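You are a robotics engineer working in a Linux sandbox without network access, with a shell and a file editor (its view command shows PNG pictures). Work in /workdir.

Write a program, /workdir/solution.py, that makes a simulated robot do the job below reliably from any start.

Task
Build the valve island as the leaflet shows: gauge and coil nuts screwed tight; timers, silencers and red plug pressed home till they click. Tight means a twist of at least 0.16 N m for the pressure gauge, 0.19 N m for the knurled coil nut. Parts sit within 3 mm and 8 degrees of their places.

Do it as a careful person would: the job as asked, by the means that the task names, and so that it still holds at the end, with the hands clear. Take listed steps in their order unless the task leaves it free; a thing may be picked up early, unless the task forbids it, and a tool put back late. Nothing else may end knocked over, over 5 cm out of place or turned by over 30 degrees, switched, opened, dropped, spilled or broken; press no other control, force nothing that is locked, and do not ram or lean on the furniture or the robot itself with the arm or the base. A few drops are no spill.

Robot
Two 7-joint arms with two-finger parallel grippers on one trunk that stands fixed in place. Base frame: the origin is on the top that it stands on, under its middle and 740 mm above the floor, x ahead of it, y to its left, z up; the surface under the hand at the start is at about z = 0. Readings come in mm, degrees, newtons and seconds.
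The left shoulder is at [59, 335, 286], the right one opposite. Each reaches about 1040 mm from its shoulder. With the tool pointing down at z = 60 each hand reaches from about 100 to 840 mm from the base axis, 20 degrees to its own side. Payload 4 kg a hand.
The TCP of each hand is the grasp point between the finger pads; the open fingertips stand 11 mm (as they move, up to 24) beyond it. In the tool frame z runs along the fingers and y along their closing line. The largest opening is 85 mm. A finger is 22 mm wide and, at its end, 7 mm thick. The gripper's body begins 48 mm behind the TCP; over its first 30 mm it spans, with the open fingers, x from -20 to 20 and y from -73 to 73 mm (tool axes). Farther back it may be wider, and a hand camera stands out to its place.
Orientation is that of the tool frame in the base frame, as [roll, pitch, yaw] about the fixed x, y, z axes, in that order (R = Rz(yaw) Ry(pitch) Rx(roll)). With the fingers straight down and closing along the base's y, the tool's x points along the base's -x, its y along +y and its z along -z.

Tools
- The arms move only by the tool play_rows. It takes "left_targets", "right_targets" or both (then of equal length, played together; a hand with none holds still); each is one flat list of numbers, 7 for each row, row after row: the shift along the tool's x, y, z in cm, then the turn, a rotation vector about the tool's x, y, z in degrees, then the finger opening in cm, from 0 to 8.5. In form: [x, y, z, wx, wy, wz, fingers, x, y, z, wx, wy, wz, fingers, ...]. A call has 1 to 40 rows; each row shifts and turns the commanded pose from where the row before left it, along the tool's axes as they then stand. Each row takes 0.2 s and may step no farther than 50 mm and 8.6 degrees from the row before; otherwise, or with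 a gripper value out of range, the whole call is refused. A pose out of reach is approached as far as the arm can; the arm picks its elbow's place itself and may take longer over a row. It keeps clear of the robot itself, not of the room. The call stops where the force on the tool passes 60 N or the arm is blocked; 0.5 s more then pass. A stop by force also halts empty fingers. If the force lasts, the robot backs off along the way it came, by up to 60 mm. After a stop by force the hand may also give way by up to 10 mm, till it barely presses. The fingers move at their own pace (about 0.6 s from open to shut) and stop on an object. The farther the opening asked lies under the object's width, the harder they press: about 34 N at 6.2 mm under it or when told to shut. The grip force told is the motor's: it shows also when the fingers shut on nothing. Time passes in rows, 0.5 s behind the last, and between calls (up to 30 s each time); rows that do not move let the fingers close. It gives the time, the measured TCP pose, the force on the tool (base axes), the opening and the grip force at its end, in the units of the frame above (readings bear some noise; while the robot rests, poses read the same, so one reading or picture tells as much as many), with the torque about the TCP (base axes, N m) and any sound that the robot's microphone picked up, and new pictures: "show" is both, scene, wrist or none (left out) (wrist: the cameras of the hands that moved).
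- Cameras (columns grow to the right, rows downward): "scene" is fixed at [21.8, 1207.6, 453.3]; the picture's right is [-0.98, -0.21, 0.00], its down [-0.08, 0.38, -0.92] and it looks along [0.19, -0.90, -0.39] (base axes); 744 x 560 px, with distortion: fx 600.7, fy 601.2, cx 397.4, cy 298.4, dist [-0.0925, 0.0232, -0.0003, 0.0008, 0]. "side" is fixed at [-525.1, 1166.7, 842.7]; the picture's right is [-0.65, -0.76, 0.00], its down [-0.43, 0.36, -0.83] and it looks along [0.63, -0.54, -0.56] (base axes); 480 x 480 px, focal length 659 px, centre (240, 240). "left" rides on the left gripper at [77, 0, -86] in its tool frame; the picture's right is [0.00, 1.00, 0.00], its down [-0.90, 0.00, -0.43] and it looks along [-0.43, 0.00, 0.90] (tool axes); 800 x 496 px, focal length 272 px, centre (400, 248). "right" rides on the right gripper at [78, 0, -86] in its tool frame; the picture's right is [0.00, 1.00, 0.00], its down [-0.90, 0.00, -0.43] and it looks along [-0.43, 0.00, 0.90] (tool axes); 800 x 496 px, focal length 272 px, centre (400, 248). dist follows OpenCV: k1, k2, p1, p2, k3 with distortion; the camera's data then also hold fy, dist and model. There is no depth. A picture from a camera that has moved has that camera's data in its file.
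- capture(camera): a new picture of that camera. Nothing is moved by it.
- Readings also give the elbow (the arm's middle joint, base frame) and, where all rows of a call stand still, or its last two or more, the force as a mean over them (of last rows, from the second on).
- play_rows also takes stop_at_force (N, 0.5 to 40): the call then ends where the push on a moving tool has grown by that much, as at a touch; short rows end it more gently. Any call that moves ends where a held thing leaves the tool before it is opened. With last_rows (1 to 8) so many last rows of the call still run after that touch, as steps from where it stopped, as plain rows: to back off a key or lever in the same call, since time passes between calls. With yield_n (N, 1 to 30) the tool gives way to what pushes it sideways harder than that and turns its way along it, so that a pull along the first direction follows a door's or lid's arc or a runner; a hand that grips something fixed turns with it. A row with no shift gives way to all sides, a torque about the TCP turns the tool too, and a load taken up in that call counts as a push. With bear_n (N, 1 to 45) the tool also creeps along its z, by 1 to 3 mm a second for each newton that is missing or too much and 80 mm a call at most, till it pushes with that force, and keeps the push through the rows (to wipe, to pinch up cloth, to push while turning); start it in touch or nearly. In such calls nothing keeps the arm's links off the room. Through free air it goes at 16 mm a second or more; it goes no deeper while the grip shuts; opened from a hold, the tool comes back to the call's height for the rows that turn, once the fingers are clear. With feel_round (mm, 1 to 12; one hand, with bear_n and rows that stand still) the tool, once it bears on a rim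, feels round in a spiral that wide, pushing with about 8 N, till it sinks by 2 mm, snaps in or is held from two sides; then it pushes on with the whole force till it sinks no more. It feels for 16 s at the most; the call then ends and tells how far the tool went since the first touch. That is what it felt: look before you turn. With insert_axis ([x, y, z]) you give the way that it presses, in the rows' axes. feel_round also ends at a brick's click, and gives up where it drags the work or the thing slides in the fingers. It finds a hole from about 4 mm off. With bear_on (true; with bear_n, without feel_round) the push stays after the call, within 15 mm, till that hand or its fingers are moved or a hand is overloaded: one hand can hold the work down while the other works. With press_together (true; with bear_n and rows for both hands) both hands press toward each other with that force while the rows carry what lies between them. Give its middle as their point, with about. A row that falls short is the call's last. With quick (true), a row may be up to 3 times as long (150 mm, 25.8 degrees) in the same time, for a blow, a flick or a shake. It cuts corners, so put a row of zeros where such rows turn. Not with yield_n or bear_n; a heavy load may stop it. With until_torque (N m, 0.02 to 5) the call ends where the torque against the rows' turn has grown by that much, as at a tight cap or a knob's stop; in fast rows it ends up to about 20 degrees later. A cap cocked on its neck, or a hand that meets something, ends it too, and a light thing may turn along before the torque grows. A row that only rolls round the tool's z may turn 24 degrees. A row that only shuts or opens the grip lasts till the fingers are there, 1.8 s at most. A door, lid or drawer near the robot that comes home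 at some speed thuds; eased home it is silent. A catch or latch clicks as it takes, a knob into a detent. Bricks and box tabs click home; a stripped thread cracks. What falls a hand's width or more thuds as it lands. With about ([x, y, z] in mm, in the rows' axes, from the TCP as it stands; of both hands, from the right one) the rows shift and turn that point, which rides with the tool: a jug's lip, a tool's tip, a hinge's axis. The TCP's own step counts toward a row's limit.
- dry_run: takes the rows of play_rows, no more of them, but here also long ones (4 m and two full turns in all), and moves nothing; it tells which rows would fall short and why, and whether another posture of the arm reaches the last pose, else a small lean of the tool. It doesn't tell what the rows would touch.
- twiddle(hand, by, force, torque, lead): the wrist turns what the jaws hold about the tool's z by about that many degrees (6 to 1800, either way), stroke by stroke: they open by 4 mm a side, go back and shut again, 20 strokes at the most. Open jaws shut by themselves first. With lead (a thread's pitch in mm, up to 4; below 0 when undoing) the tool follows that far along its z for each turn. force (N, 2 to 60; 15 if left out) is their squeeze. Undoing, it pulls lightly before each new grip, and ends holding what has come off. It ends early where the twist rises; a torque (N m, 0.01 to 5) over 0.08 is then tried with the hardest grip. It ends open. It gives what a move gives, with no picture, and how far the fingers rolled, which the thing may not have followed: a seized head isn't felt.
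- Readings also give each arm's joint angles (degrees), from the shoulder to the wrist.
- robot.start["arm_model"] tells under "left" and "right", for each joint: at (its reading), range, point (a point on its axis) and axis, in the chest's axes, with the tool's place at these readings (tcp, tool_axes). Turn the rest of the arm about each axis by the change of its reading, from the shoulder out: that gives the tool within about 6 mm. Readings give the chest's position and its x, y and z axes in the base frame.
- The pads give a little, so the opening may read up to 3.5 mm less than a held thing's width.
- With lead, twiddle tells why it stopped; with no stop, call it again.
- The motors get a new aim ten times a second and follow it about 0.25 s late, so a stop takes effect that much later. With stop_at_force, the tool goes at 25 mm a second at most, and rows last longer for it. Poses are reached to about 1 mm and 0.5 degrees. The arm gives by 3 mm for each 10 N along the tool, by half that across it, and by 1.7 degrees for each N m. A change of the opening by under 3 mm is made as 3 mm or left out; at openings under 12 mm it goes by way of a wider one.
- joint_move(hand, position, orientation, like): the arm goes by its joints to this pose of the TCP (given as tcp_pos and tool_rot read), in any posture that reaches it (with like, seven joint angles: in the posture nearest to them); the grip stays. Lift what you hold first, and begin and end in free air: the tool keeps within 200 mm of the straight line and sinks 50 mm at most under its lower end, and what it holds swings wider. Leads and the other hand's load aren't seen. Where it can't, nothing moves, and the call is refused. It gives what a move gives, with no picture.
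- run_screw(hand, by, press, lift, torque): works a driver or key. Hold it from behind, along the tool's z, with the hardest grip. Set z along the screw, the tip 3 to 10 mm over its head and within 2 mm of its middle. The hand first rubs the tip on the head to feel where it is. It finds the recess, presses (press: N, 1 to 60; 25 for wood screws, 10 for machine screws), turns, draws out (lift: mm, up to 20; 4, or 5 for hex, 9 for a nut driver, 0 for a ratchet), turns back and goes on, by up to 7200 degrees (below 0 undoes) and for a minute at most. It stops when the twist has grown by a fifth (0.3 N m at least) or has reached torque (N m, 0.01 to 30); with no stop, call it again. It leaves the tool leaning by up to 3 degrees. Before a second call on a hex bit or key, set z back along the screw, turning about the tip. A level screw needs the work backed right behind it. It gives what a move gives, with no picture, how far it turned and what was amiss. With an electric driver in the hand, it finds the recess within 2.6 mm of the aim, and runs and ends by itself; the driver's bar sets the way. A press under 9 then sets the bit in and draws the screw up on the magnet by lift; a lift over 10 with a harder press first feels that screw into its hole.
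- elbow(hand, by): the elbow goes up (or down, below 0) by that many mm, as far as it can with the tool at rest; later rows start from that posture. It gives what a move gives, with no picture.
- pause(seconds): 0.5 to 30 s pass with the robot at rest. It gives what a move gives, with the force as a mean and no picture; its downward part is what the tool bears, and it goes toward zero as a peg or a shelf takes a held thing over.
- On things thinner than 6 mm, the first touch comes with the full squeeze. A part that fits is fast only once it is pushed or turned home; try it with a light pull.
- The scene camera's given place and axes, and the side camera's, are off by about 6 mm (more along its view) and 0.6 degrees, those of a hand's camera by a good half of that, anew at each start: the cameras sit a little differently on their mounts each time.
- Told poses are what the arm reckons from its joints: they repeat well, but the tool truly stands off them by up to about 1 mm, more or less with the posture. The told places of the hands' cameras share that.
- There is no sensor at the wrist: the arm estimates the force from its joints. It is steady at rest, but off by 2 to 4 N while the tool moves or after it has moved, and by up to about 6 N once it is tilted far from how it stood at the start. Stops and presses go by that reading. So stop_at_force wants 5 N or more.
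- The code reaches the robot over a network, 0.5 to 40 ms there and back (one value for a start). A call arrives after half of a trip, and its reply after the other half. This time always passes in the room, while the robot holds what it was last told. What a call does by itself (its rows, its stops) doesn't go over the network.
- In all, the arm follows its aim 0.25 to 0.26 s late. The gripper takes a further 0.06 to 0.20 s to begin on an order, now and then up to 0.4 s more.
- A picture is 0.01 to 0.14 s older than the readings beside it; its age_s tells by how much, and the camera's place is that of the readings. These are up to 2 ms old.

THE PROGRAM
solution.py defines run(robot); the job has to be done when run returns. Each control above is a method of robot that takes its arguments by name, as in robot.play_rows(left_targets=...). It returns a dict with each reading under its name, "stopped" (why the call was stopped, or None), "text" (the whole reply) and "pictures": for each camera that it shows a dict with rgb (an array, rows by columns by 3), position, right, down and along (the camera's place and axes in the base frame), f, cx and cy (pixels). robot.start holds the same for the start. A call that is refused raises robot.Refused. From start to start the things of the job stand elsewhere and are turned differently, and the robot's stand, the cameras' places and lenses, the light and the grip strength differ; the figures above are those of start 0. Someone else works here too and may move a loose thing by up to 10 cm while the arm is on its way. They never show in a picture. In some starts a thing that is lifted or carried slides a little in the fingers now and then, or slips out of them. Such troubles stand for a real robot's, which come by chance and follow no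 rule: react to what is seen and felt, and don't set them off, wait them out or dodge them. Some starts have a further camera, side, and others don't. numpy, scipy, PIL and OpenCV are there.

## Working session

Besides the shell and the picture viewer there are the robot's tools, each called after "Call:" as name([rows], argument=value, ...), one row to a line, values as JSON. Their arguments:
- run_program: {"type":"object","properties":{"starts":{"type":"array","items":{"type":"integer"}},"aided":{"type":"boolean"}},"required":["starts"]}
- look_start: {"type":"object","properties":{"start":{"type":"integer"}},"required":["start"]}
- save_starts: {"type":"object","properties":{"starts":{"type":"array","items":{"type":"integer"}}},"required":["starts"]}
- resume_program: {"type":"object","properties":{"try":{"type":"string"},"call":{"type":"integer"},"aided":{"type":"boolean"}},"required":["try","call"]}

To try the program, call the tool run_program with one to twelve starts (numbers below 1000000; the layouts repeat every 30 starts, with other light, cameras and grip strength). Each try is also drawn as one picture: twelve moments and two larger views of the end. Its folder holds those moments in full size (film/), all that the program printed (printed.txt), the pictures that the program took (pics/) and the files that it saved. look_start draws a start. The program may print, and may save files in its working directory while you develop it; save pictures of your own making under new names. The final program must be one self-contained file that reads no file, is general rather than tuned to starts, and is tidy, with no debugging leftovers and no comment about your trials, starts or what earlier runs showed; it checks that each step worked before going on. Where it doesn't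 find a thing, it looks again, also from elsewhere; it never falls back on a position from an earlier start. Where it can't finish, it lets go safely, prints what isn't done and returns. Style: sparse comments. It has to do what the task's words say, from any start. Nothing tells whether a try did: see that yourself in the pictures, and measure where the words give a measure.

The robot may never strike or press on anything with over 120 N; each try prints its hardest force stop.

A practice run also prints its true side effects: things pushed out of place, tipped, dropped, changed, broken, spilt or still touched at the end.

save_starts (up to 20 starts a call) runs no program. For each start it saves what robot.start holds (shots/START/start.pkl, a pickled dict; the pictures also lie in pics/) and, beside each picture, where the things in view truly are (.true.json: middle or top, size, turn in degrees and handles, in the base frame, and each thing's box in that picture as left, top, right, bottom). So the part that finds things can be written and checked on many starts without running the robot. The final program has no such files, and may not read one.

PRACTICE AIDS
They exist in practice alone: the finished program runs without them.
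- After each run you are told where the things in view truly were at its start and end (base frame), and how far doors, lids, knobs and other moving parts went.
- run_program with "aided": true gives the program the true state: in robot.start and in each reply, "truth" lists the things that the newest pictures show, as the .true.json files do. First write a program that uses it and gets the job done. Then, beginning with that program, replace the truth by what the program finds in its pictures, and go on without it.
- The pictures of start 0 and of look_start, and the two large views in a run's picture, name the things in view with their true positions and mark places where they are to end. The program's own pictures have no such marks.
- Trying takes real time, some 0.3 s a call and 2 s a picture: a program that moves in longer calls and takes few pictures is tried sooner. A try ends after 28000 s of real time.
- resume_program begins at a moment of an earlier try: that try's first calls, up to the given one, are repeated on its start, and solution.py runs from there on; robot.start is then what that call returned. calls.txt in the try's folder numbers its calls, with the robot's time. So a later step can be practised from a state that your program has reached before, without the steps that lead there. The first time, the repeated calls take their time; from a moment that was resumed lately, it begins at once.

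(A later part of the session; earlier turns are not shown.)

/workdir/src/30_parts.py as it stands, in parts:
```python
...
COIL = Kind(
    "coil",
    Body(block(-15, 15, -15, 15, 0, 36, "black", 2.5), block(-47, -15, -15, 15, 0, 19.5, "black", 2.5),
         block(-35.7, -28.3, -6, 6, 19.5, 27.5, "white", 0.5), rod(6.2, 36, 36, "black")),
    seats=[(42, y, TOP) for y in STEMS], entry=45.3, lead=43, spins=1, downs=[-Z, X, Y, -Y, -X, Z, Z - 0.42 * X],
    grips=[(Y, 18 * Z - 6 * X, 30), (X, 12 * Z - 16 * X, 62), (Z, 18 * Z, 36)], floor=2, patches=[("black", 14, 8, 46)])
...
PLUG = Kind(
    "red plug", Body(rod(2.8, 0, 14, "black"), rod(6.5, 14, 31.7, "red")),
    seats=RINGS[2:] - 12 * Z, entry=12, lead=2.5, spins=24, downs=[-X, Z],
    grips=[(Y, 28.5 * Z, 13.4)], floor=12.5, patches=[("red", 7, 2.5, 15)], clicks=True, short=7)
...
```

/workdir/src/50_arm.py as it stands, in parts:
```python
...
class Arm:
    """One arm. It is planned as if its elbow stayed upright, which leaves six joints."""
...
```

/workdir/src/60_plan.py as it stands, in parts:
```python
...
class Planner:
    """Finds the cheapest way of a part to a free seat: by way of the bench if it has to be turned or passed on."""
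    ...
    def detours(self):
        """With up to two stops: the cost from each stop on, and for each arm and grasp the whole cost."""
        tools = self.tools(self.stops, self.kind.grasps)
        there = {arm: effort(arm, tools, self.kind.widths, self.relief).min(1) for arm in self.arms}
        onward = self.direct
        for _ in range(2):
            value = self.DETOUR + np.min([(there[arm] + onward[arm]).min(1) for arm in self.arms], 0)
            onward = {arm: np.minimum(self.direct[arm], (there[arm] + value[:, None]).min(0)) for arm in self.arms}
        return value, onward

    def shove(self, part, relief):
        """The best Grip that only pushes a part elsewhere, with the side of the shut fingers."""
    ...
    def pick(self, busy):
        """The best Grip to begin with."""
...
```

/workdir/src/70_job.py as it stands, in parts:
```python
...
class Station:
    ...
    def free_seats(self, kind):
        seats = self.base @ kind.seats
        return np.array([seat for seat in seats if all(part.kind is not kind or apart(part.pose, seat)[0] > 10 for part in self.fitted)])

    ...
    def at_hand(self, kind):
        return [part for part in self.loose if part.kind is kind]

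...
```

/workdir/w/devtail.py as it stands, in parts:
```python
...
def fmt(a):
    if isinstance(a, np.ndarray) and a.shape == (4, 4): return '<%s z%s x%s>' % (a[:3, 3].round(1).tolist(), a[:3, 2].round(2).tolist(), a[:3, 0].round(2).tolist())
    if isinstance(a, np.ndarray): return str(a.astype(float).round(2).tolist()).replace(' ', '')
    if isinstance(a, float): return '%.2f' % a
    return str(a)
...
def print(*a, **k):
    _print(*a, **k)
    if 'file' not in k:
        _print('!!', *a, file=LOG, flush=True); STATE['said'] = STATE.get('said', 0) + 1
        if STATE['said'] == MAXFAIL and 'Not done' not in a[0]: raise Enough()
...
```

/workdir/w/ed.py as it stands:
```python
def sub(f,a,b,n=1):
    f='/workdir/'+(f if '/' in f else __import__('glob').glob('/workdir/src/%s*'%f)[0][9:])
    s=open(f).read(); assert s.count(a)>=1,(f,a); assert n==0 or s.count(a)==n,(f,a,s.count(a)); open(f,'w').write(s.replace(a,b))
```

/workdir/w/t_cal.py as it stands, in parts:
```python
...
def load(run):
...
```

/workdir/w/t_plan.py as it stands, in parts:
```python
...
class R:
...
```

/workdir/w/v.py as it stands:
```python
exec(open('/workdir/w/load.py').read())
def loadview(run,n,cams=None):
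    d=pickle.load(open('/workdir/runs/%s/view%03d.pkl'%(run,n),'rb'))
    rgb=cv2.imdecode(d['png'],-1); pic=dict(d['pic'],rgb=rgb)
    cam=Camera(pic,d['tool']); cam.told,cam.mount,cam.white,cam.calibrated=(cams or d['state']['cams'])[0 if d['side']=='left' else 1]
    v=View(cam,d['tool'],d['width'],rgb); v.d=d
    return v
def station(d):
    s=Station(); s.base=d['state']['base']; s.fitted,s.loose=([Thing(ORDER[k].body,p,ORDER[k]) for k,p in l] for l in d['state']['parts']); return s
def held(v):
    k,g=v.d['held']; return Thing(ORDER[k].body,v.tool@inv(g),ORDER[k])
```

```bash
cd /workdir; cat > /tmp/e.py <<'EOF'
exec(open('w/ed.py').read())
sub('60','"""With up to two stops: the cost','"""With up to four stops: the cost')
sub('60',"        for _ in range(2):\n            value","        for _ in range(4):\n            value")
EOF
python /tmp/e.py; cat > /tmp/a.py <<'EOF'
__name__='x'
exec(open('/workdir/w/t_plan.py').read())
exec(open('/workdir/w/v.py').read())
VERBOSE=1
for run,call,kind in (('023_start7',120,COIL),('019_start1',-1,PLUG)):
    st=int(run.split('start')[1]);rb=R(st);arms=[Arm(rb,s) for s in ('left','right')];arms[int(st==7)].toll=8
    cs=sorted(int(f.split('state')[1][:-4]) for f in glob.glob(f'runs/{run}/state*.pkl'))
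    d=pickle.load(open(f'runs/{run}/state{cs[-1] if call==-1 else call}.pkl','rb'))
    for a,m in zip(arms,d['aims']): a.aim,a.opening=m
    S=station(dict(state=d));t=time.time()
    parts=S.at_hand(kind)
    P=Planner(parts,S.free_seats(kind),S.base,arms,S.things);G=P.pick(arms[1]);print(time.time()-t)
    g=P.shove(parts[0],P.relief);print('shove',g.cost,fmt(g.tool),g.push)
EOF
python /tmp/a.py; cat w/allplan.sh; bash w/allplan.sh | cut -c1-220
```

```text
pick left coil [450.48, 496.95, 18.0] cost 168.83 <[460.2, 499.2, 32.6] z[0.0, 0.0, -1.0] x[0.97, 0.23, 0.0]> [23.0, 40.0, 109.0, 0.0, 32.0, 10.0] None 30 10
4.717183589935303
shove 316.93037775623736 <[463.3, 549.4, 29.2] z[0.09, -0.15, -0.98] x[0.49, -0.85, 0.17]> [-33.06 -57.26   0.  ]
pick right red plug [334.91, 220.26, 6.5] cost 584.37 <[343.5, 187.1, 28.0] z[0.0, 0.0, -1.0] x[-1.0, 0.0, 0.0]> [61.0, 54.0, 74.0, 0.0, 52.0, -119.0] [0.0, 45.13, 0.0] 0 0
4.428695201873779
shove 584.3733953183549 <[343.5, 187.1, 28.0] z[0.0, 0.0, -1.0] x[-1.0, 0.0, 0.0]> [ 0.   45.13  0.  ]
export OMP_NUM_THREADS=1 OPENBLAS_NUM_THREADS=1
python w/t_plan.py 0 ${1:-0} $(seq 0 14) > w/p0.txt 2>&1 &
python w/t_plan.py 0 ${1:-0} $(seq 15 29) > w/p1.txt 2>&1; wait; cat w/p0.txt w/p1.txt
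0 16 | l0/5| l2/6 l11/9 l^0/0 l0/11| l0/10 l0/10 l0/11| l3/20 l13/18 l^8/4 l0/9| l^0/0 l2/11 l^0/0 l2/13| l^2/0 l2/13 25s
1 16  early red plug r102| r^1/0 r15/8| r0/6 r0/6 r0/9| r0/10 r0/10 r0/10| r0/5 r0/6 r0/15| r14/13 r*0/0 r5/8| r5/10 15s
2 16 | l0/3| l0/6 l0/6 l3/19| l0/10 l0/10 l1/10| l0/5 l1/5 l*2/2 l0/7| l*0/0 l5/7 l^3/0 l5/10| l13/9 13s
3 16 | r1/2| r1/6 r4/6 r*7/0 r0/9| r0/10 r0/10 r1/10| r0/6 r3/14 r15/7| r3/13 r*1/0 r5/7| l^24/8 r5/10 42s
4 16 | r3/2| r0/6 r0/6 r13/9| r0/10 r1/10 r5/10| r0/6 r0/5 r4/14| r*11/2 r5/10 r^7/0 l13/18| r*0/1 r9/22 44s
5 16 | r1/3| r0/6 r0/6 r2/14| r0/10 r0/10 r0/10| r0/5 r0/5 r1/7| l14/17 l^14/8 r5/7| r3/17 11s
6 16 | r0/2| r0/6 r4/6 r*11/2 r0/9| r0/10 r0/10 r0/10| r0/5 r2/5 r6/7| r*3/0 r5/10 r^4/0 l14/18| r*2/0 r9/22 31s
7 16 | l^1/0 l6/8| l0/6 l0/6 l2/19| l4/10 l4/12 l8/13| l1/5 l0/14 l0/15| l9/8 l*0/0 l2/13| l^1/0 l5/9 23s
8 16 | r1/3| r1/6 r0/9 r4/9| r0/10 r0/10 r0/10| r0/5 r0/5 r*3/0 r0/7| r^0/0 r5/7 r^4/0 r5/10| l*8/8 r5/10 22s
9 16 | l3/3| l0/6 l0/6 l5/11| l0/10 l0/10 l5/10| l0/12 l8/20 l*6/5 l0/7| l15/4 l^17/0 l2/13| l*0/0 l5/9 10s
10 16 | l0/3| l0/6 l3/6 l*3/0 l0/9| l0/10 l0/10 l3/12| l1/5 l1/5 l4/16| l6/13 l^6/0 l5/10| l*0/0 l5/9 8s
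11 16 | l0/3| l2/6 l3/6 l4/19| l0/10 l3/10 l3/10| l0/5 l2/13 l*8/0 l0/7| l6/8 l*0/0 l2/13| l^7/0 l5/9 16s
12 16 | l*5/7 l7/8| l0/6 l0/9 l*2/2 l0/10| l1/10 l5/12 r22/22| l0/5 l5/8 l4/15| l*17/0 l5/7 l^21/4 l2/13| l*4/0 l2/13 19s
13 16  early silencer r102| r0/2| r0/6 r0/6 l11/22| r0/10 r0/10 r14/10| r0/5 r2/5 r13/7| r5/10 r^11/0 l13/18| r^8/1 r9/22 49s
14 16 | l^0/0 l12/4| l0/6 l0/6 l6/14| l0/10 l6/10 l2/12| l2/13 l2/20 l*16/5 l0/7| l5/8 l10/10| l^10/0 l5/9 14s
15 16 | l0/5| l0/6 l10/9 l*0/0 l0/11| l0/10 l2/12 l9/13| l0/13 l1/14 l^0/0 l0/9| l*2/0 l5/7 l^5/0 l2/13| l8/9 25s
16 16 | l0/3| l0/6 l0/6 l1/9| l0/10 l4/10 l11/10| l0/5 l2/14 l*5/5 l0/6| l13/13 l*5/0 l2/13| l^0/0 l5/9 17s
17 16 | r^4/3 r11/5| r0/6 r0/6 r10/9| r0/10 r3/10 r11/10| r1/5 r^1/0 r0/6 r^3/0 r0/6| r*0/0 r8/5 l^12/8 l13/18| l*9/8 r9/22 60s
18 16 | l0/3| l0/6 l0/6 l0/9| l0/10 l2/10 l^13/0 l0/10| l0/12 l3/14 r^8/8 l0/6| l*4/0 l5/7 l^5/0 l2/13| l6/9 29s
19 16 | r0/2| r0/6 r0/6 l11/17| r0/10 r0/10 r8/14| r0/5 r0/6 r5/13| r6/14 r^13/0 r5/10| r^3/0 r5/10 14s
20 16 | l0/3| l0/6 l0/6 l0/9| l0/10 l0/10 l0/10| l0/12 l1/14 l^10/4 l0/6| l5/8 l*2/2 l2/13| l2/13 9s
21 16 | l0/3| l0/6 l0/6 l^0/0 l0/9| l1/10 l6/10 l6/10| l0/5 l0/5 l0/15| l2/13 l5/13| l^12/5 l7/9 21s
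22 16 | r0/2| r0/6 r1/6 r9/9| r0/10 r0/10 r0/10| r0/5 r0/5 r0/14| l10/19 l^12/8 r5/8| l^13/8 r5/10 12s
23 16 | r1/2| r0/6 l8/16 r*3/0 r0/9| r0/10 r0/10 r1/10| r0/5 r0/5 r1/14| r8/13 r^19/0 r5/7| r^11/0 r5/10 41s
24 16 | l1/3| l0/6 l0/6 l3/9| l0/10 l2/12 l14/10| l0/5 l3/5 l5/15| l15/11 l*0/0 l2/13| l5/12 25s
25 16 | r6/5| r0/6 r0/6 r1/9| r0/10 r0/10 r5/14| r0/5 r8/6 r*0/0 r0/7| r*10/2 r5/7 r^4/0 r5/10| r5/17 22s
26 16 | l0/3| l1/6 l3/6 l3/14| l0/10 l0/10 l0/10| l0/5 l0/12 l*2/2 l0/7| l*0/0 l6/8 l^5/0 l2/13| l*3/0 l5/9 11s
27 16 | l0/3| l0/6 l*2/4 l0/9 l^4/2 l0/11| l1/10 l2/12 l6/12| l0/5 l1/7 l0/15| l*0/0 l2/11 l*0/0 l2/12| l^15/0 l5/9 12s
28 16 | r^0/0 r10/6| r0/6 r^0/0 r0/6 r^4/4 r0/9| r0/10 r0/10 r2/10| r0/6 r2/5 r14/7| r15/14 r^16/1 l13/18| l^8/9 r9/22 41s
29 16 | l4/3| l0/6 l0/10 l5/8| l0/10 l0/10 l5/10| l0/5 l2/5 l*2/2 l0/7| l*5/5 l5/7 l^3/0 l2/13| l*0/0 l5/9 15s
```

```bash
cd /workdir && ls && cat build.py && wc -l src/*
```

```text
build.py
exp1.py
exp2.py
exp3.py
exp4.py
exp5.py
exp6.py
exp7.py
exp8.py
lib0.py
lib1.py
lib2.py
lib_fit.py
m.png
pics
runs
shots
solution.py
src
start0
w
import sys,glob,re
src=''.join(open(f).read() for f in sorted(glob.glob('/workdir/src/*.py')))
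if sys.argv[1]=='final':
    src=''.join(l for l in src.splitlines(True) if not l.lstrip().startswith('note('))
else:
    src+=open('/workdir/w/devtail.py').read()
    for extra in sys.argv[2:]: src+='\n'+(open(extra).read() if extra.endswith('.py') else extra)+'\n'
compile(src,'solution.py','exec');open('/workdir/solution.py','w').write(src);print(len(src.splitlines()),'lines')
   94 src/10_geom.py
  196 src/20_body.py
  113 src/30_parts.py
  283 src/40_vision.py
  228 src/50_arm.py
  180 src/60_plan.py
  526 src/70_job.py
 1620 total
```

```bash
cd /workdir && cat src/10_geom* src/20_body* src/30_parts*
```

```text
"""Builds the valve island: gauge, coils, coil nuts, timers, silencers and plug, in the leaflet's order.

Everything is found with the hand cameras by fitting simple models to the pictures. Lengths are in mm,
angles in degrees, and poses are 4 x 4 matrices.
"""
from collections import namedtuple
from contextlib import suppress
from functools import cached_property, lru_cache, partial
from itertools import product

import cv2
import numpy as np
from scipy import ndimage
from scipy.spatial.transform import Rotation

X, Y, Z = np.eye(3)
DOWN = np.diag([-1.0, 1.0, -1.0])


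class Setback(Exception):
    """A step didn't work out, but another go at it may."""


# ---------------------------------------------------------------- geometry

def rot(axis, degrees):
    vectors = np.multiply.outer(degrees, axis)
    return Rotation.from_rotvec(vectors.reshape(-1, 3), degrees=True).as_matrix().reshape(vectors.shape + (3,))


def rotvec(R):
    return Rotation.from_matrix(R).as_rotvec(degrees=True)


def length(v):
    return np.linalg.norm(v, axis=-1)


def unit(v):
    return v / np.maximum(length(v), 1e-9)[..., None]


def ramp(value, zero, one):
    return np.clip((value - zero) / (one - zero), 0, 1)


def frame(R=None, p=(0, 0, 0)):
    R = np.eye(3) if R is None else np.asarray(R, float)
    p = np.asarray(p, float)
    T = np.zeros(np.broadcast_shapes(R.shape[:-2], p.shape[:-1]) + (4, 4))
    T[..., :3, :3], T[..., :3, 3], T[..., 3, 3] = R, p, 1
    return T


def inv(T):
    Rt = np.swapaxes(T[..., :3, :3], -1, -2)
    return frame(Rt, -np.einsum("...ij,...j->...i", Rt, T[..., :3, 3]))


def apply(T, points):
    return np.asarray(points, float) @ T[:3, :3].T + T[:3, 3]


def shifted(T, d):
    return frame(T[..., :3, :3], T[..., :3, 3] + d)


def turned(T, axis, degrees, about):
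    R = rot(axis, degrees)
    return frame(R, about - R @ about) @ T


def apart(A, B):
    """Distance and angle between poses."""
    cosine = (np.sum(A[..., :3, :3] * B[..., :3, :3], (-1, -2)) - 1) / 2
    return length(A[..., :3, 3] - B[..., :3, 3]), np.degrees(np.arccos(np.clip(cosine, -1, 1)))


def lean(tools):
    """How far the fingers are from pointing straight down."""
    return np.degrees(np.arccos(np.clip(-tools[..., 2, 2], -1, 1)))


def line(A, B, step=45.0):
    """Poses from A (left out) to B along a straight line."""
    w = rotvec(A[:3, :3].T @ B[:3, :3])
    d = B[:3, 3] - A[:3, 3]
    n = int(max(1, np.ceil(length(d) / step), np.ceil(length(w) / 8)))
    s = np.arange(1, n + 1) / n
    return list(frame(A[:3, :3] @ rot(w, s), A[:3, 3] + np.outer(s, d)))


def grid(*axes):
    return np.array(list(product(*axes)), float)


# ---------------------------------------------------------------- shapes

SIDES = np.column_stack([np.cos(np.arange(24) * np.pi / 12), np.sin(np.arange(24) * np.pi / 12)])
FACES = np.vstack([np.column_stack([SIDES, np.zeros(24)]), Z, -Z])
CONTRAST = {"black": (-1, -1, -1), "white": (1, 1, 1), "metal": (0, 0, 0), "yellow": (1, 1, -2),
            "bronze": (1, 0, -1), "red": (2, -1, -1), "blue": (-1, 0, 1), "green": (-2, 0, 1)}
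COLOURS = list(CONTRAST)
PLAIN = [COLOURS.index(colour) for colour in ("white", "metal", "blue", "green")]


def block(x0, x1, y0, y1, z0, z1, colour=None, corner=0.0):
    return ((x0 + x1) / 2, (y0 + y1) / 2, abs(x1 - x0) / 2, abs(y1 - y0) / 2, corner, z0, z1), colour


def rod(radius, z0, z1, colour=None, x=0.0, y=0.0):
    return (x, y, radius, radius, radius, z0, z1), colour


def lifted(points, z):
    return np.column_stack([points, np.broadcast_to(z, len(points))])


def outline(solid, spacing, corners=True):
    """Points, outward normals and lengths round a solid's cross-section."""
    x, y, a, b, r = solid[:5]
    points, normals, lengths = [], [], []
    for k, (sx, sy) in enumerate([(1, 1), (-1, 1), (-1, -1), (1, -1)]):
        centre = np.array([x + sx * (a - r), y + sy * (b - r)])
        if r > 0 and (corners or r > 0.9 * min(a, b)):
            n = max(2, round(r * np.pi / 2 / spacing))
            t = (k + (np.arange(n) + 0.5) / n) * np.pi / 2
            normals.append(np.column_stack([np.cos(t), np.sin(t)]))
            points.append(centre + r * normals[-1])
            lengths.append(np.full(n, r * np.pi / 2 / n))
        side = 2 * ((b if k % 2 else a) - r)
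        if side > 0.1:
            n = max(1, round(side / spacing))
            out, way = SIDES[(6 * k + 6) % 24], SIDES[(6 * k + 12) % 24]
            points.append(centre + r * out + np.outer((np.arange(n) + 0.5) / n * side, way))
            normals.append(np.tile(out, (n, 1)))
            lengths.append(np.full(n, side / n))
    return np.vstack(points), np.vstack(normals), np.concatenate(lengths)


class Body:
    """Upright prisms with rounded corners; one of no thickness is a mark on a face."""

    def __init__(self, *pieces):
        self.solids = np.array([piece[0] for piece in pieces], float)
        self.colours = [piece[1] for piece in pieces]
        self.thick = self.solids[:, 6] > self.solids[:, 5]
        s = self.bulk = self.solids[self.thick]
        rims = s[:, None, :2] + np.sign(SIDES + 1e-6) * (s[:, None, 2:4] - s[:, None, 4:5]) + s[:, None, 4:5] * SIDES
        self.corners = np.array([np.vstack([lifted(rim, z0), lifted(rim, z1)]) for rim, (z0, z1) in zip(rims, s[:, 5:])])
        self.planes = (self.corners @ FACES.T).max(1)
        self.centres = np.column_stack([s[:, :2], s[:, 5:].mean(1)])
        self.radii = length(self.corners - self.centres[:, None]).max(1)
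        self.middle = (self.corners.min((0, 1)) + self.corners.max((0, 1))) / 2
        self.radius = length(self.corners - self.middle).max()

    def extent(self, direction):
        return (self.corners @ direction).max()

    def distance(self, points):
        """How far points lie outside; below 0 inside."""
        along = points @ FACES.T
        return np.min([(along - planes).max(-1) for planes in self.planes], 0)

    def hides(self, points, eye, grow=-0.4):
        way, centres = points - eye, self.centres - eye
        far = length(way)[:, None]
        along = way @ centres.T / far
        closest = np.clip(along, 0, far)
        i, j = np.nonzero(length(centres) ** 2 - closest * (2 * along - closest) < (self.radii + 2 * abs(grow)) ** 2)
        rate = way[i] @ FACES.T + 1e-9
        t = (self.planes[j] + grow - FACES @ eye) / rate
        hidden = np.zeros(len(points), bool)
        hidden[i[np.where(rate < 0, t, 0).max(-1) < np.where(rate > 0, t, 1).min(-1).clip(max=1)]] = True
        return hidden

    @cached_property
    def spacing(self):
        return max(1.5, self.radius / 40)

    @cached_property
    def rims(self):
        rims = []
        for solid, colour, thick in zip(self.solids, self.colours, self.thick):
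            p, n, _ = outline(solid, self.spacing, corners=False)
            for z, up in (((solid[5], -1), (solid[6], 1)) if thick else ((solid[6], 0),)) if colour else ():
                rims.append(np.hstack([lifted(p, z), lifted(n[:, ::-1] * [-1, 1], 0), -lifted(n, up),
                                       np.tile(CONTRAST[colour], (len(p), 1))]))
        return np.vstack(rims)

    def edges(self, eye):
        """The edges that show from eye: points, tangents, ways inward and colour contrasts."""
        rims = self.rims.copy()
        facing = (rims[:, :3] - eye) * rims[:, 6:9]
        rims[(facing[:, 0] + facing[:, 1] > 0) & (facing[:, 2] > 0), 9:] = 0
        found = [rims]
        for (x, y, a, b, r, z0, z1), colour in zip(self.solids, self.colours):
            n = int((z1 - z0) / self.spacing)
            for side in (-1, 1) if n and colour else ():
                p = np.array([x, y])
                for _ in range(2):
                    out = side * unit((eye[:2] - p)[::-1] * [-1, 1])
                    p = [x, y] + np.sign(out) * [a - r, b - r] + r * out
                rows = np.tile([*p, 0, *Z, *-out, 0, *CONTRAST[colour]], (n, 1))
                rows[:, 2] = z0 + (np.arange(n) + 0.5) / n * (z1 - z0)
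                found.append(rows)
        found = np.vstack(found)
        return np.split(found[~self.hides(found[:, :3], eye)], 4, axis=1)

    @lru_cache(maxsize=64)
    def skin(self, spacing):
        """Points on the surface with their normals, areas and colour numbers."""
        rows = []
        for solid, colour in zip(self.solids[self.thick], np.array(self.colours, object)[self.thick]):
            x, y, a, b, r, z0, z1 = solid
            p, n, lengths = outline(solid, spacing)
            nx, ny, nz = (max(2, round(v / spacing)) for v in (2 * a, 2 * b, z1 - z0))
            own = [np.column_stack([lifted(p, z0 + (k + 0.5) / nz * (z1 - z0)), lifted(n, 0), lengths * (z1 - z0) / nz])
                   for k in range(nz)]
            face = ((grid(range(nx), range(ny)) + 0.5) / [nx, ny] * 2 - 1) * [a, b]
            face = face[length(np.maximum(abs(face) - [a - r, b - r], 0)) <= r] + [x, y]
            area = (4 * a * b - (4 - np.pi) * r * r) / len(face)
            own += [np.hstack([lifted(face, z), np.tile([0, 0, s, area], (len(face), 1))]) for z, s in ((z0, -1), (z1, 1))]
            rows.append(lifted(np.vstack(own), COLOURS.index(colour or "metal")))
        rows = np.vstack(rows)
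        for (x, y, a, b, r, z0, z1), colour in zip(self.solids, self.colours):
            if z0 == z1 and min(a, b) > spacing / 2:
                inside = length(np.maximum(abs(rows[:, :2] - [x, y]) - [a - r, b - r], 0)) <= r
                rows[inside & (abs(rows[:, 2] - z0) < 0.01), 7] = COLOURS.index(colour)
        rows = rows[self.distance(rows[:, :3] + 0.2 * rows[:, 3:6]) > 0]
        return rows[:, :3], rows[:, 3:6], rows[:, 6], rows[:, 7].astype(int)

    @cached_property
    def cloud(self):
        """Points all over the body, closer together on its small pieces."""
        points = []
        for solid, corners, radius in zip(self.bulk, self.corners, self.radii):
            spacing = np.clip(radius / 3, 5, 22)
            rim = np.vstack([outline(solid, spacing)[0], corners[1:24:6, :2]])
            points += [lifted(rim, z) for z in np.linspace(*solid[5:], 2 + int((solid[6] - solid[5]) / spacing))]
        points = np.vstack(points)
        return points[self.distance(points) > -0.5]


def fingertip(opening):
    """How far the fingertips stand beyond the TCP."""
    return np.sqrt(57.5 ** 2 - (opening / 2 - 5.7) ** 2) - 32.2


def fingers(opening, t):
    h, pieces = opening / 2 + 0.4, [block(-24, 24, -38, 38, -100, -56)]
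    for s in (-1, 1):
        pieces += [block(-11, 11, s * h, s * (h + 6.5), t - 37.5, t),
                   block(-8, 8, s * (h + 6), s * (h + 12), t - 40, t - 7),
                   block(-14, 14, s * (h + 1), s * (h + 15), t - 52, t - 35),
                   block(-14, 14, s * (h + 10), s * (h + 32), t - 62, t - 44),
                   block(-19.5, 19.5, s * (h / 2 + 5), s * (h + 14), t - 66, t - 42),
                   block(-19.5, 19.5, s * 7, s * (h / 2 + 48), -95, t - 62)]
    return pieces


@lru_cache(maxsize=None)
def gripper(opening):
    """What the hand's camera sees of the hand."""
    return Body(*fingers(opening, fingertip(opening)))


@lru_cache(maxsize=None)
def hand(opening, width):
    """The room that hand, camera and wrist take while the fingers go from an opening to a width."""
    return Body(*fingers(opening, fingertip(width)), rod(39, -150, -94), rod(48, -360, -135), block(-58, -35, -22, 22, -118, -78),
                block(0, 76, -48, 48, -175, -135), block(35, 70, -9, 9, -126, -96), block(62, 102, -17, 17, -117, -77))


class Thing:
    def __init__(self, body, pose, kind=None):
        self.body, self.pose, self.kind = body, pose, kind

    @property
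    def middle(self):
        return apply(self.pose, self.body.middle)

    @property
    def foot(self):
        """The point under its middle on what it rests on."""
        return self.middle * [1, 1, 0] + apply(self.pose, self.body.corners)[..., 2].min() * Z

    def hides(self, points, eye, grow=-0.4):
        back = inv(self.pose)
        return self.body.hides(apply(back, points), apply(back, eye), grow)


# ---------------------------------------------------------------- the station and its parts

TOP = 32.0
STEMS = (-56, 0, 56)
RINGS = np.array([[-43, -73, 33.3], [-43, 73, 33.3], [-43, 30, 33.3]])
MANIFOLD = Body(
    block(-62.5, 62.5, -95, 95, 0, TOP, "metal", 3), block(-11, 11, -116, 116, 0, 3),
    *[rod(4.5, 3, 7.5, None, 0, y) for y in (-106, 106)],
    *[rod(r, z, z, colour, x, y) for (x, y, z), ring, hole in zip(RINGS, (8, 8, 7), (3.7, 3.7, 2.8))
      for r, colour in ((ring, "blue"), (hole, "black"))],
    rod(9.1, 33.7, 33.7, "metal", -43, -20), rod(5.4, 33.7, 33.7, "black", -43, -20),
    *[rod(r, z0, z1, "metal", x, y) for y in STEMS for r, z0, z1, x in ((6, TOP, 68, 42), (3.9, 68, 77.3, 42), (2.5, TOP, 38.5, 10))])
RACK = Body(block(-68, 148, 158, 202, 0, 21))
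# What to keep off, seen from the manifold: the leaflets, the wall and the kit beyond the tape.
SURROUNDINGS = Body(
    *[block(238 + x, 900, y - 228, y + 228, 0, 10 + 1.38 * x) for x in range(0, 196, 7) for y in (0, -605)],
    block(470, 900, -1500, 900, 0, 1500), block(50, 150, -420, -300, 0, 18), block(-62, 24, -420, -334, 0, 66),
    block(116, 148, -420, -362, 0, 46), block(-130, 200, -900, -415, 0, 150))
BENCH = (-340, 250), (-400, 340)
COLUMNS = np.array([[60, -330], [60, 330]])
TRUNK = Body(rod(51, 0, 45), block(-130, 77, -28, 28, 68, 88, None, 8), block(-400, 20, -22, 22, 88, 1500, None, 20),
             *[rod(50, 0, 1500, None, x, y) for x, y in COLUMNS])


def lay(down):
    """The rotation that makes a part's direction point down."""
    axis = np.cross(down, -Z)
    return rot(unit(axis) if length(axis) > 1e-6 else Y, np.degrees(np.arccos(-unit(down)[2])))


class Kind:
    """A sort of part, drawn as it stands when fitted.

    seats: its places on the manifold. entry: how far above its seat it meets what takes it.
    lead: how much of that way it sinks under a light touch. short: how much of it the fingers can't follow.
    thread: pitch and degrees of turn, if it is screwed. clicks: it is a push fit.
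    spins: turns about z that change nothing. downs: the sides it may rest on; it is put down on the first two.
    grips: closing axis, middle and width; only the first suits the seat. floor: the lowest the fingers may be.
    patches: colours it is spotted by, each with its height, a radius where it shows and one where it doesn't.
    """

    def __init__(self, name, body, seats, entry, lead, spins, downs, grips, floor, patches, thread=None, clicks=False, short=0):
        self.name, self.body, self.seats = name, body, frame(p=seats)
        self.entry, self.lead, self.floor, self.thread, self.clicks, self.patches = entry, lead, floor, thread, clicks, patches
        self.short, self.play = short, 10 if thread else 7
        self.round, self.twins = spins > 2, frame(rot(Z, np.arange(spins) * 360 / spins))
        self.rests = np.array([frame(lay(down), body.extent(unit(down)) * Z) for down in downs])
        limits = [(unit(down), body.extent(unit(down)) - 2) for down in downs if length(down) == 1]
        found = [(self.grasp(closing * sign, middle, width, tilt, limits), width, i == 0)
                 for i, (closing, middle, width) in enumerate(grips)
                 for sign in ((1,) if spins > 1 and closing[2] == 0 else (1, -1)) for tilt in range(-180, 180, 15)]
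        self.grasps, self.widths, self.fitting = (np.array(column) for column in zip(*[f for f in found if f[0] is not None]))

    def grasp(self, closing, middle, width, tilt, limits):
        """The tool's pose in the part, with the pads drawn back from whatever the part may stand on."""
        along = rot(closing, tilt) @ (X if closing[2] else -Z)
        across = np.cross(closing, along)
        end = middle + 10 * along
        for down, limit in [(-Z, -self.floor)] + [(s * d, v) for d, v in limits for s in ((1, -1) if d[0] and self.round else (1,))]:
            if down @ along > 0.2 and abs(down @ closing) < 0.5:
                end = end - down * max(0, down @ end + 11 * abs(down @ across) - limit)
        if min((end - middle) @ along, 11 - abs((end - middle) @ across)) > 0.5:
            return frame(np.column_stack([across, closing, along]), end - fingertip(width) * along)

    def resting(self, poses):
        """The number of the rest that each pose is nearest to."""
        ups = (poses[..., None, :, :] @ self.twins)[..., 2, :3]
        return (ups @ self.rests[:, 2, :3].T).max(-2).argmax(-1)

    def lies(self, rests, step):
        """The ways it may rest, with its middle over the origin."""
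        poses = []
        for rest in rests:
            upright = abs(rest[2, 2]) > 0.99
            rest = shifted(rest, -apply(rest, self.body.middle) * [1, 1, 0])
            poses += list(frame(rot(Z, np.arange(0, 360 / len(self.twins) if upright else 360, max(step, 15)))) @ rest)
        return np.array(poses)


GAUGE = Kind(
    "pressure gauge",
    Body(rod(5, 0, 8, "bronze"), rod(7.5, 8, 17.5, "bronze"), rod(20, 17.5, 36.5, "black"), rod(18.2, 36.5, 36.5, "white")),
    seats=[(-43, -20, 26.5)], entry=7.2, lead=2.5, spins=24, downs=[-Z, -X, Z, -0.9 * X - 0.79 * Z],
    grips=[(Y, 27.5 * Z, 40)], floor=12, patches=[("black", 36, 19.5, 14), ("black", 22, 12, 36)], thread=(1.0, 1050))
COIL = Kind(
    "coil",
    Body(block(-15, 15, -15, 15, 0, 36, "black", 2.5), block(-47, -15, -15, 15, 0, 19.5, "black", 2.5),
         block(-35.7, -28.3, -6, 6, 19.5, 27.5, "white", 0.5), rod(6.2, 36, 36, "black")),
    seats=[(42, y, TOP) for y in STEMS], entry=45.3, lead=43, spins=1, downs=[-Z, X, Y, -Y, -X, Z, Z - 0.42 * X],
    grips=[(Y, 18 * Z - 6 * X, 30), (X, 12 * Z - 16 * X, 62), (Z, 18 * Z, 36)], floor=2, patches=[("black", 14, 8, 46)])
NUT = Kind(
    "coil nut",
    Body(rod(7.5, 0, 4.5, "metal"), rod(12, 4.5, 14, "metal"), rod(4.5, 14, 14, "black"), rod(4.5, 0, 0, "black")),
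    seats=[(42, y, 68) for y in STEMS], entry=9.3, lead=0.8, spins=24, downs=[-Z, -X, Z],
    grips=[(Y, 9.5 * Z, 25)], floor=2.5, patches=[("black", 13.5, 1.5, 9)], thread=(1.2, 2200))
TIMER = Kind(
    "timer",
    Body(block(-13.5, 13.5, -13.5, 13.5, 0, 30.3, "yellow", 2.5), rod(5.3, 30.3, 30.3, "black"),
         block(-4.6, 4.6, -0.9, 0.9, 30.3, 30.3, "white"), *[rod(1.3, 30.3, 30.3, "green", 0, y) for y in (-9, 9)],
         block(-4.3, 4.3, -6.3, 6.3, 0, 0, "black")),
    seats=[(10, y, 52) for y in STEMS], entry=7.5, lead=-1.5, spins=2, downs=[-Z, X, Y, Z],
    grips=[(Y, 16 * Z, 27), (X, 16 * Z, 27), (Z, 15 * Z, 30)], floor=2, patches=[("yellow", 15, 8, 27)], clicks=True)
SILENCER = Kind(
    "silencer", Body(rod(3.75, 0, 14, "black"), rod(7.8, 14, 19.7, "black"), rod(7.5, 19.7, 48.7, "bronze")),
    seats=RINGS[:2] - 12 * Z, entry=12, lead=5, spins=24, downs=[-X, Z],
    grips=[(Y, 35 * Z, 15.4)], floor=15, patches=[("bronze", 8, 3, 19)], clicks=True)
PLUG = Kind(
    "red plug", Body(rod(2.8, 0, 14, "black"), rod(6.5, 14, 31.7, "red")),
    seats=RINGS[2:] - 12 * Z, entry=12, lead=2.5, spins=24, downs=[-X, Z],
    grips=[(Y, 28.5 * Z, 13.4)], floor=12.5, patches=[("red", 7, 2.5, 15)], clicks=True, short=7)
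ORDER = GAUGE, COIL, NUT, TIMER, SILENCER, PLUG
```

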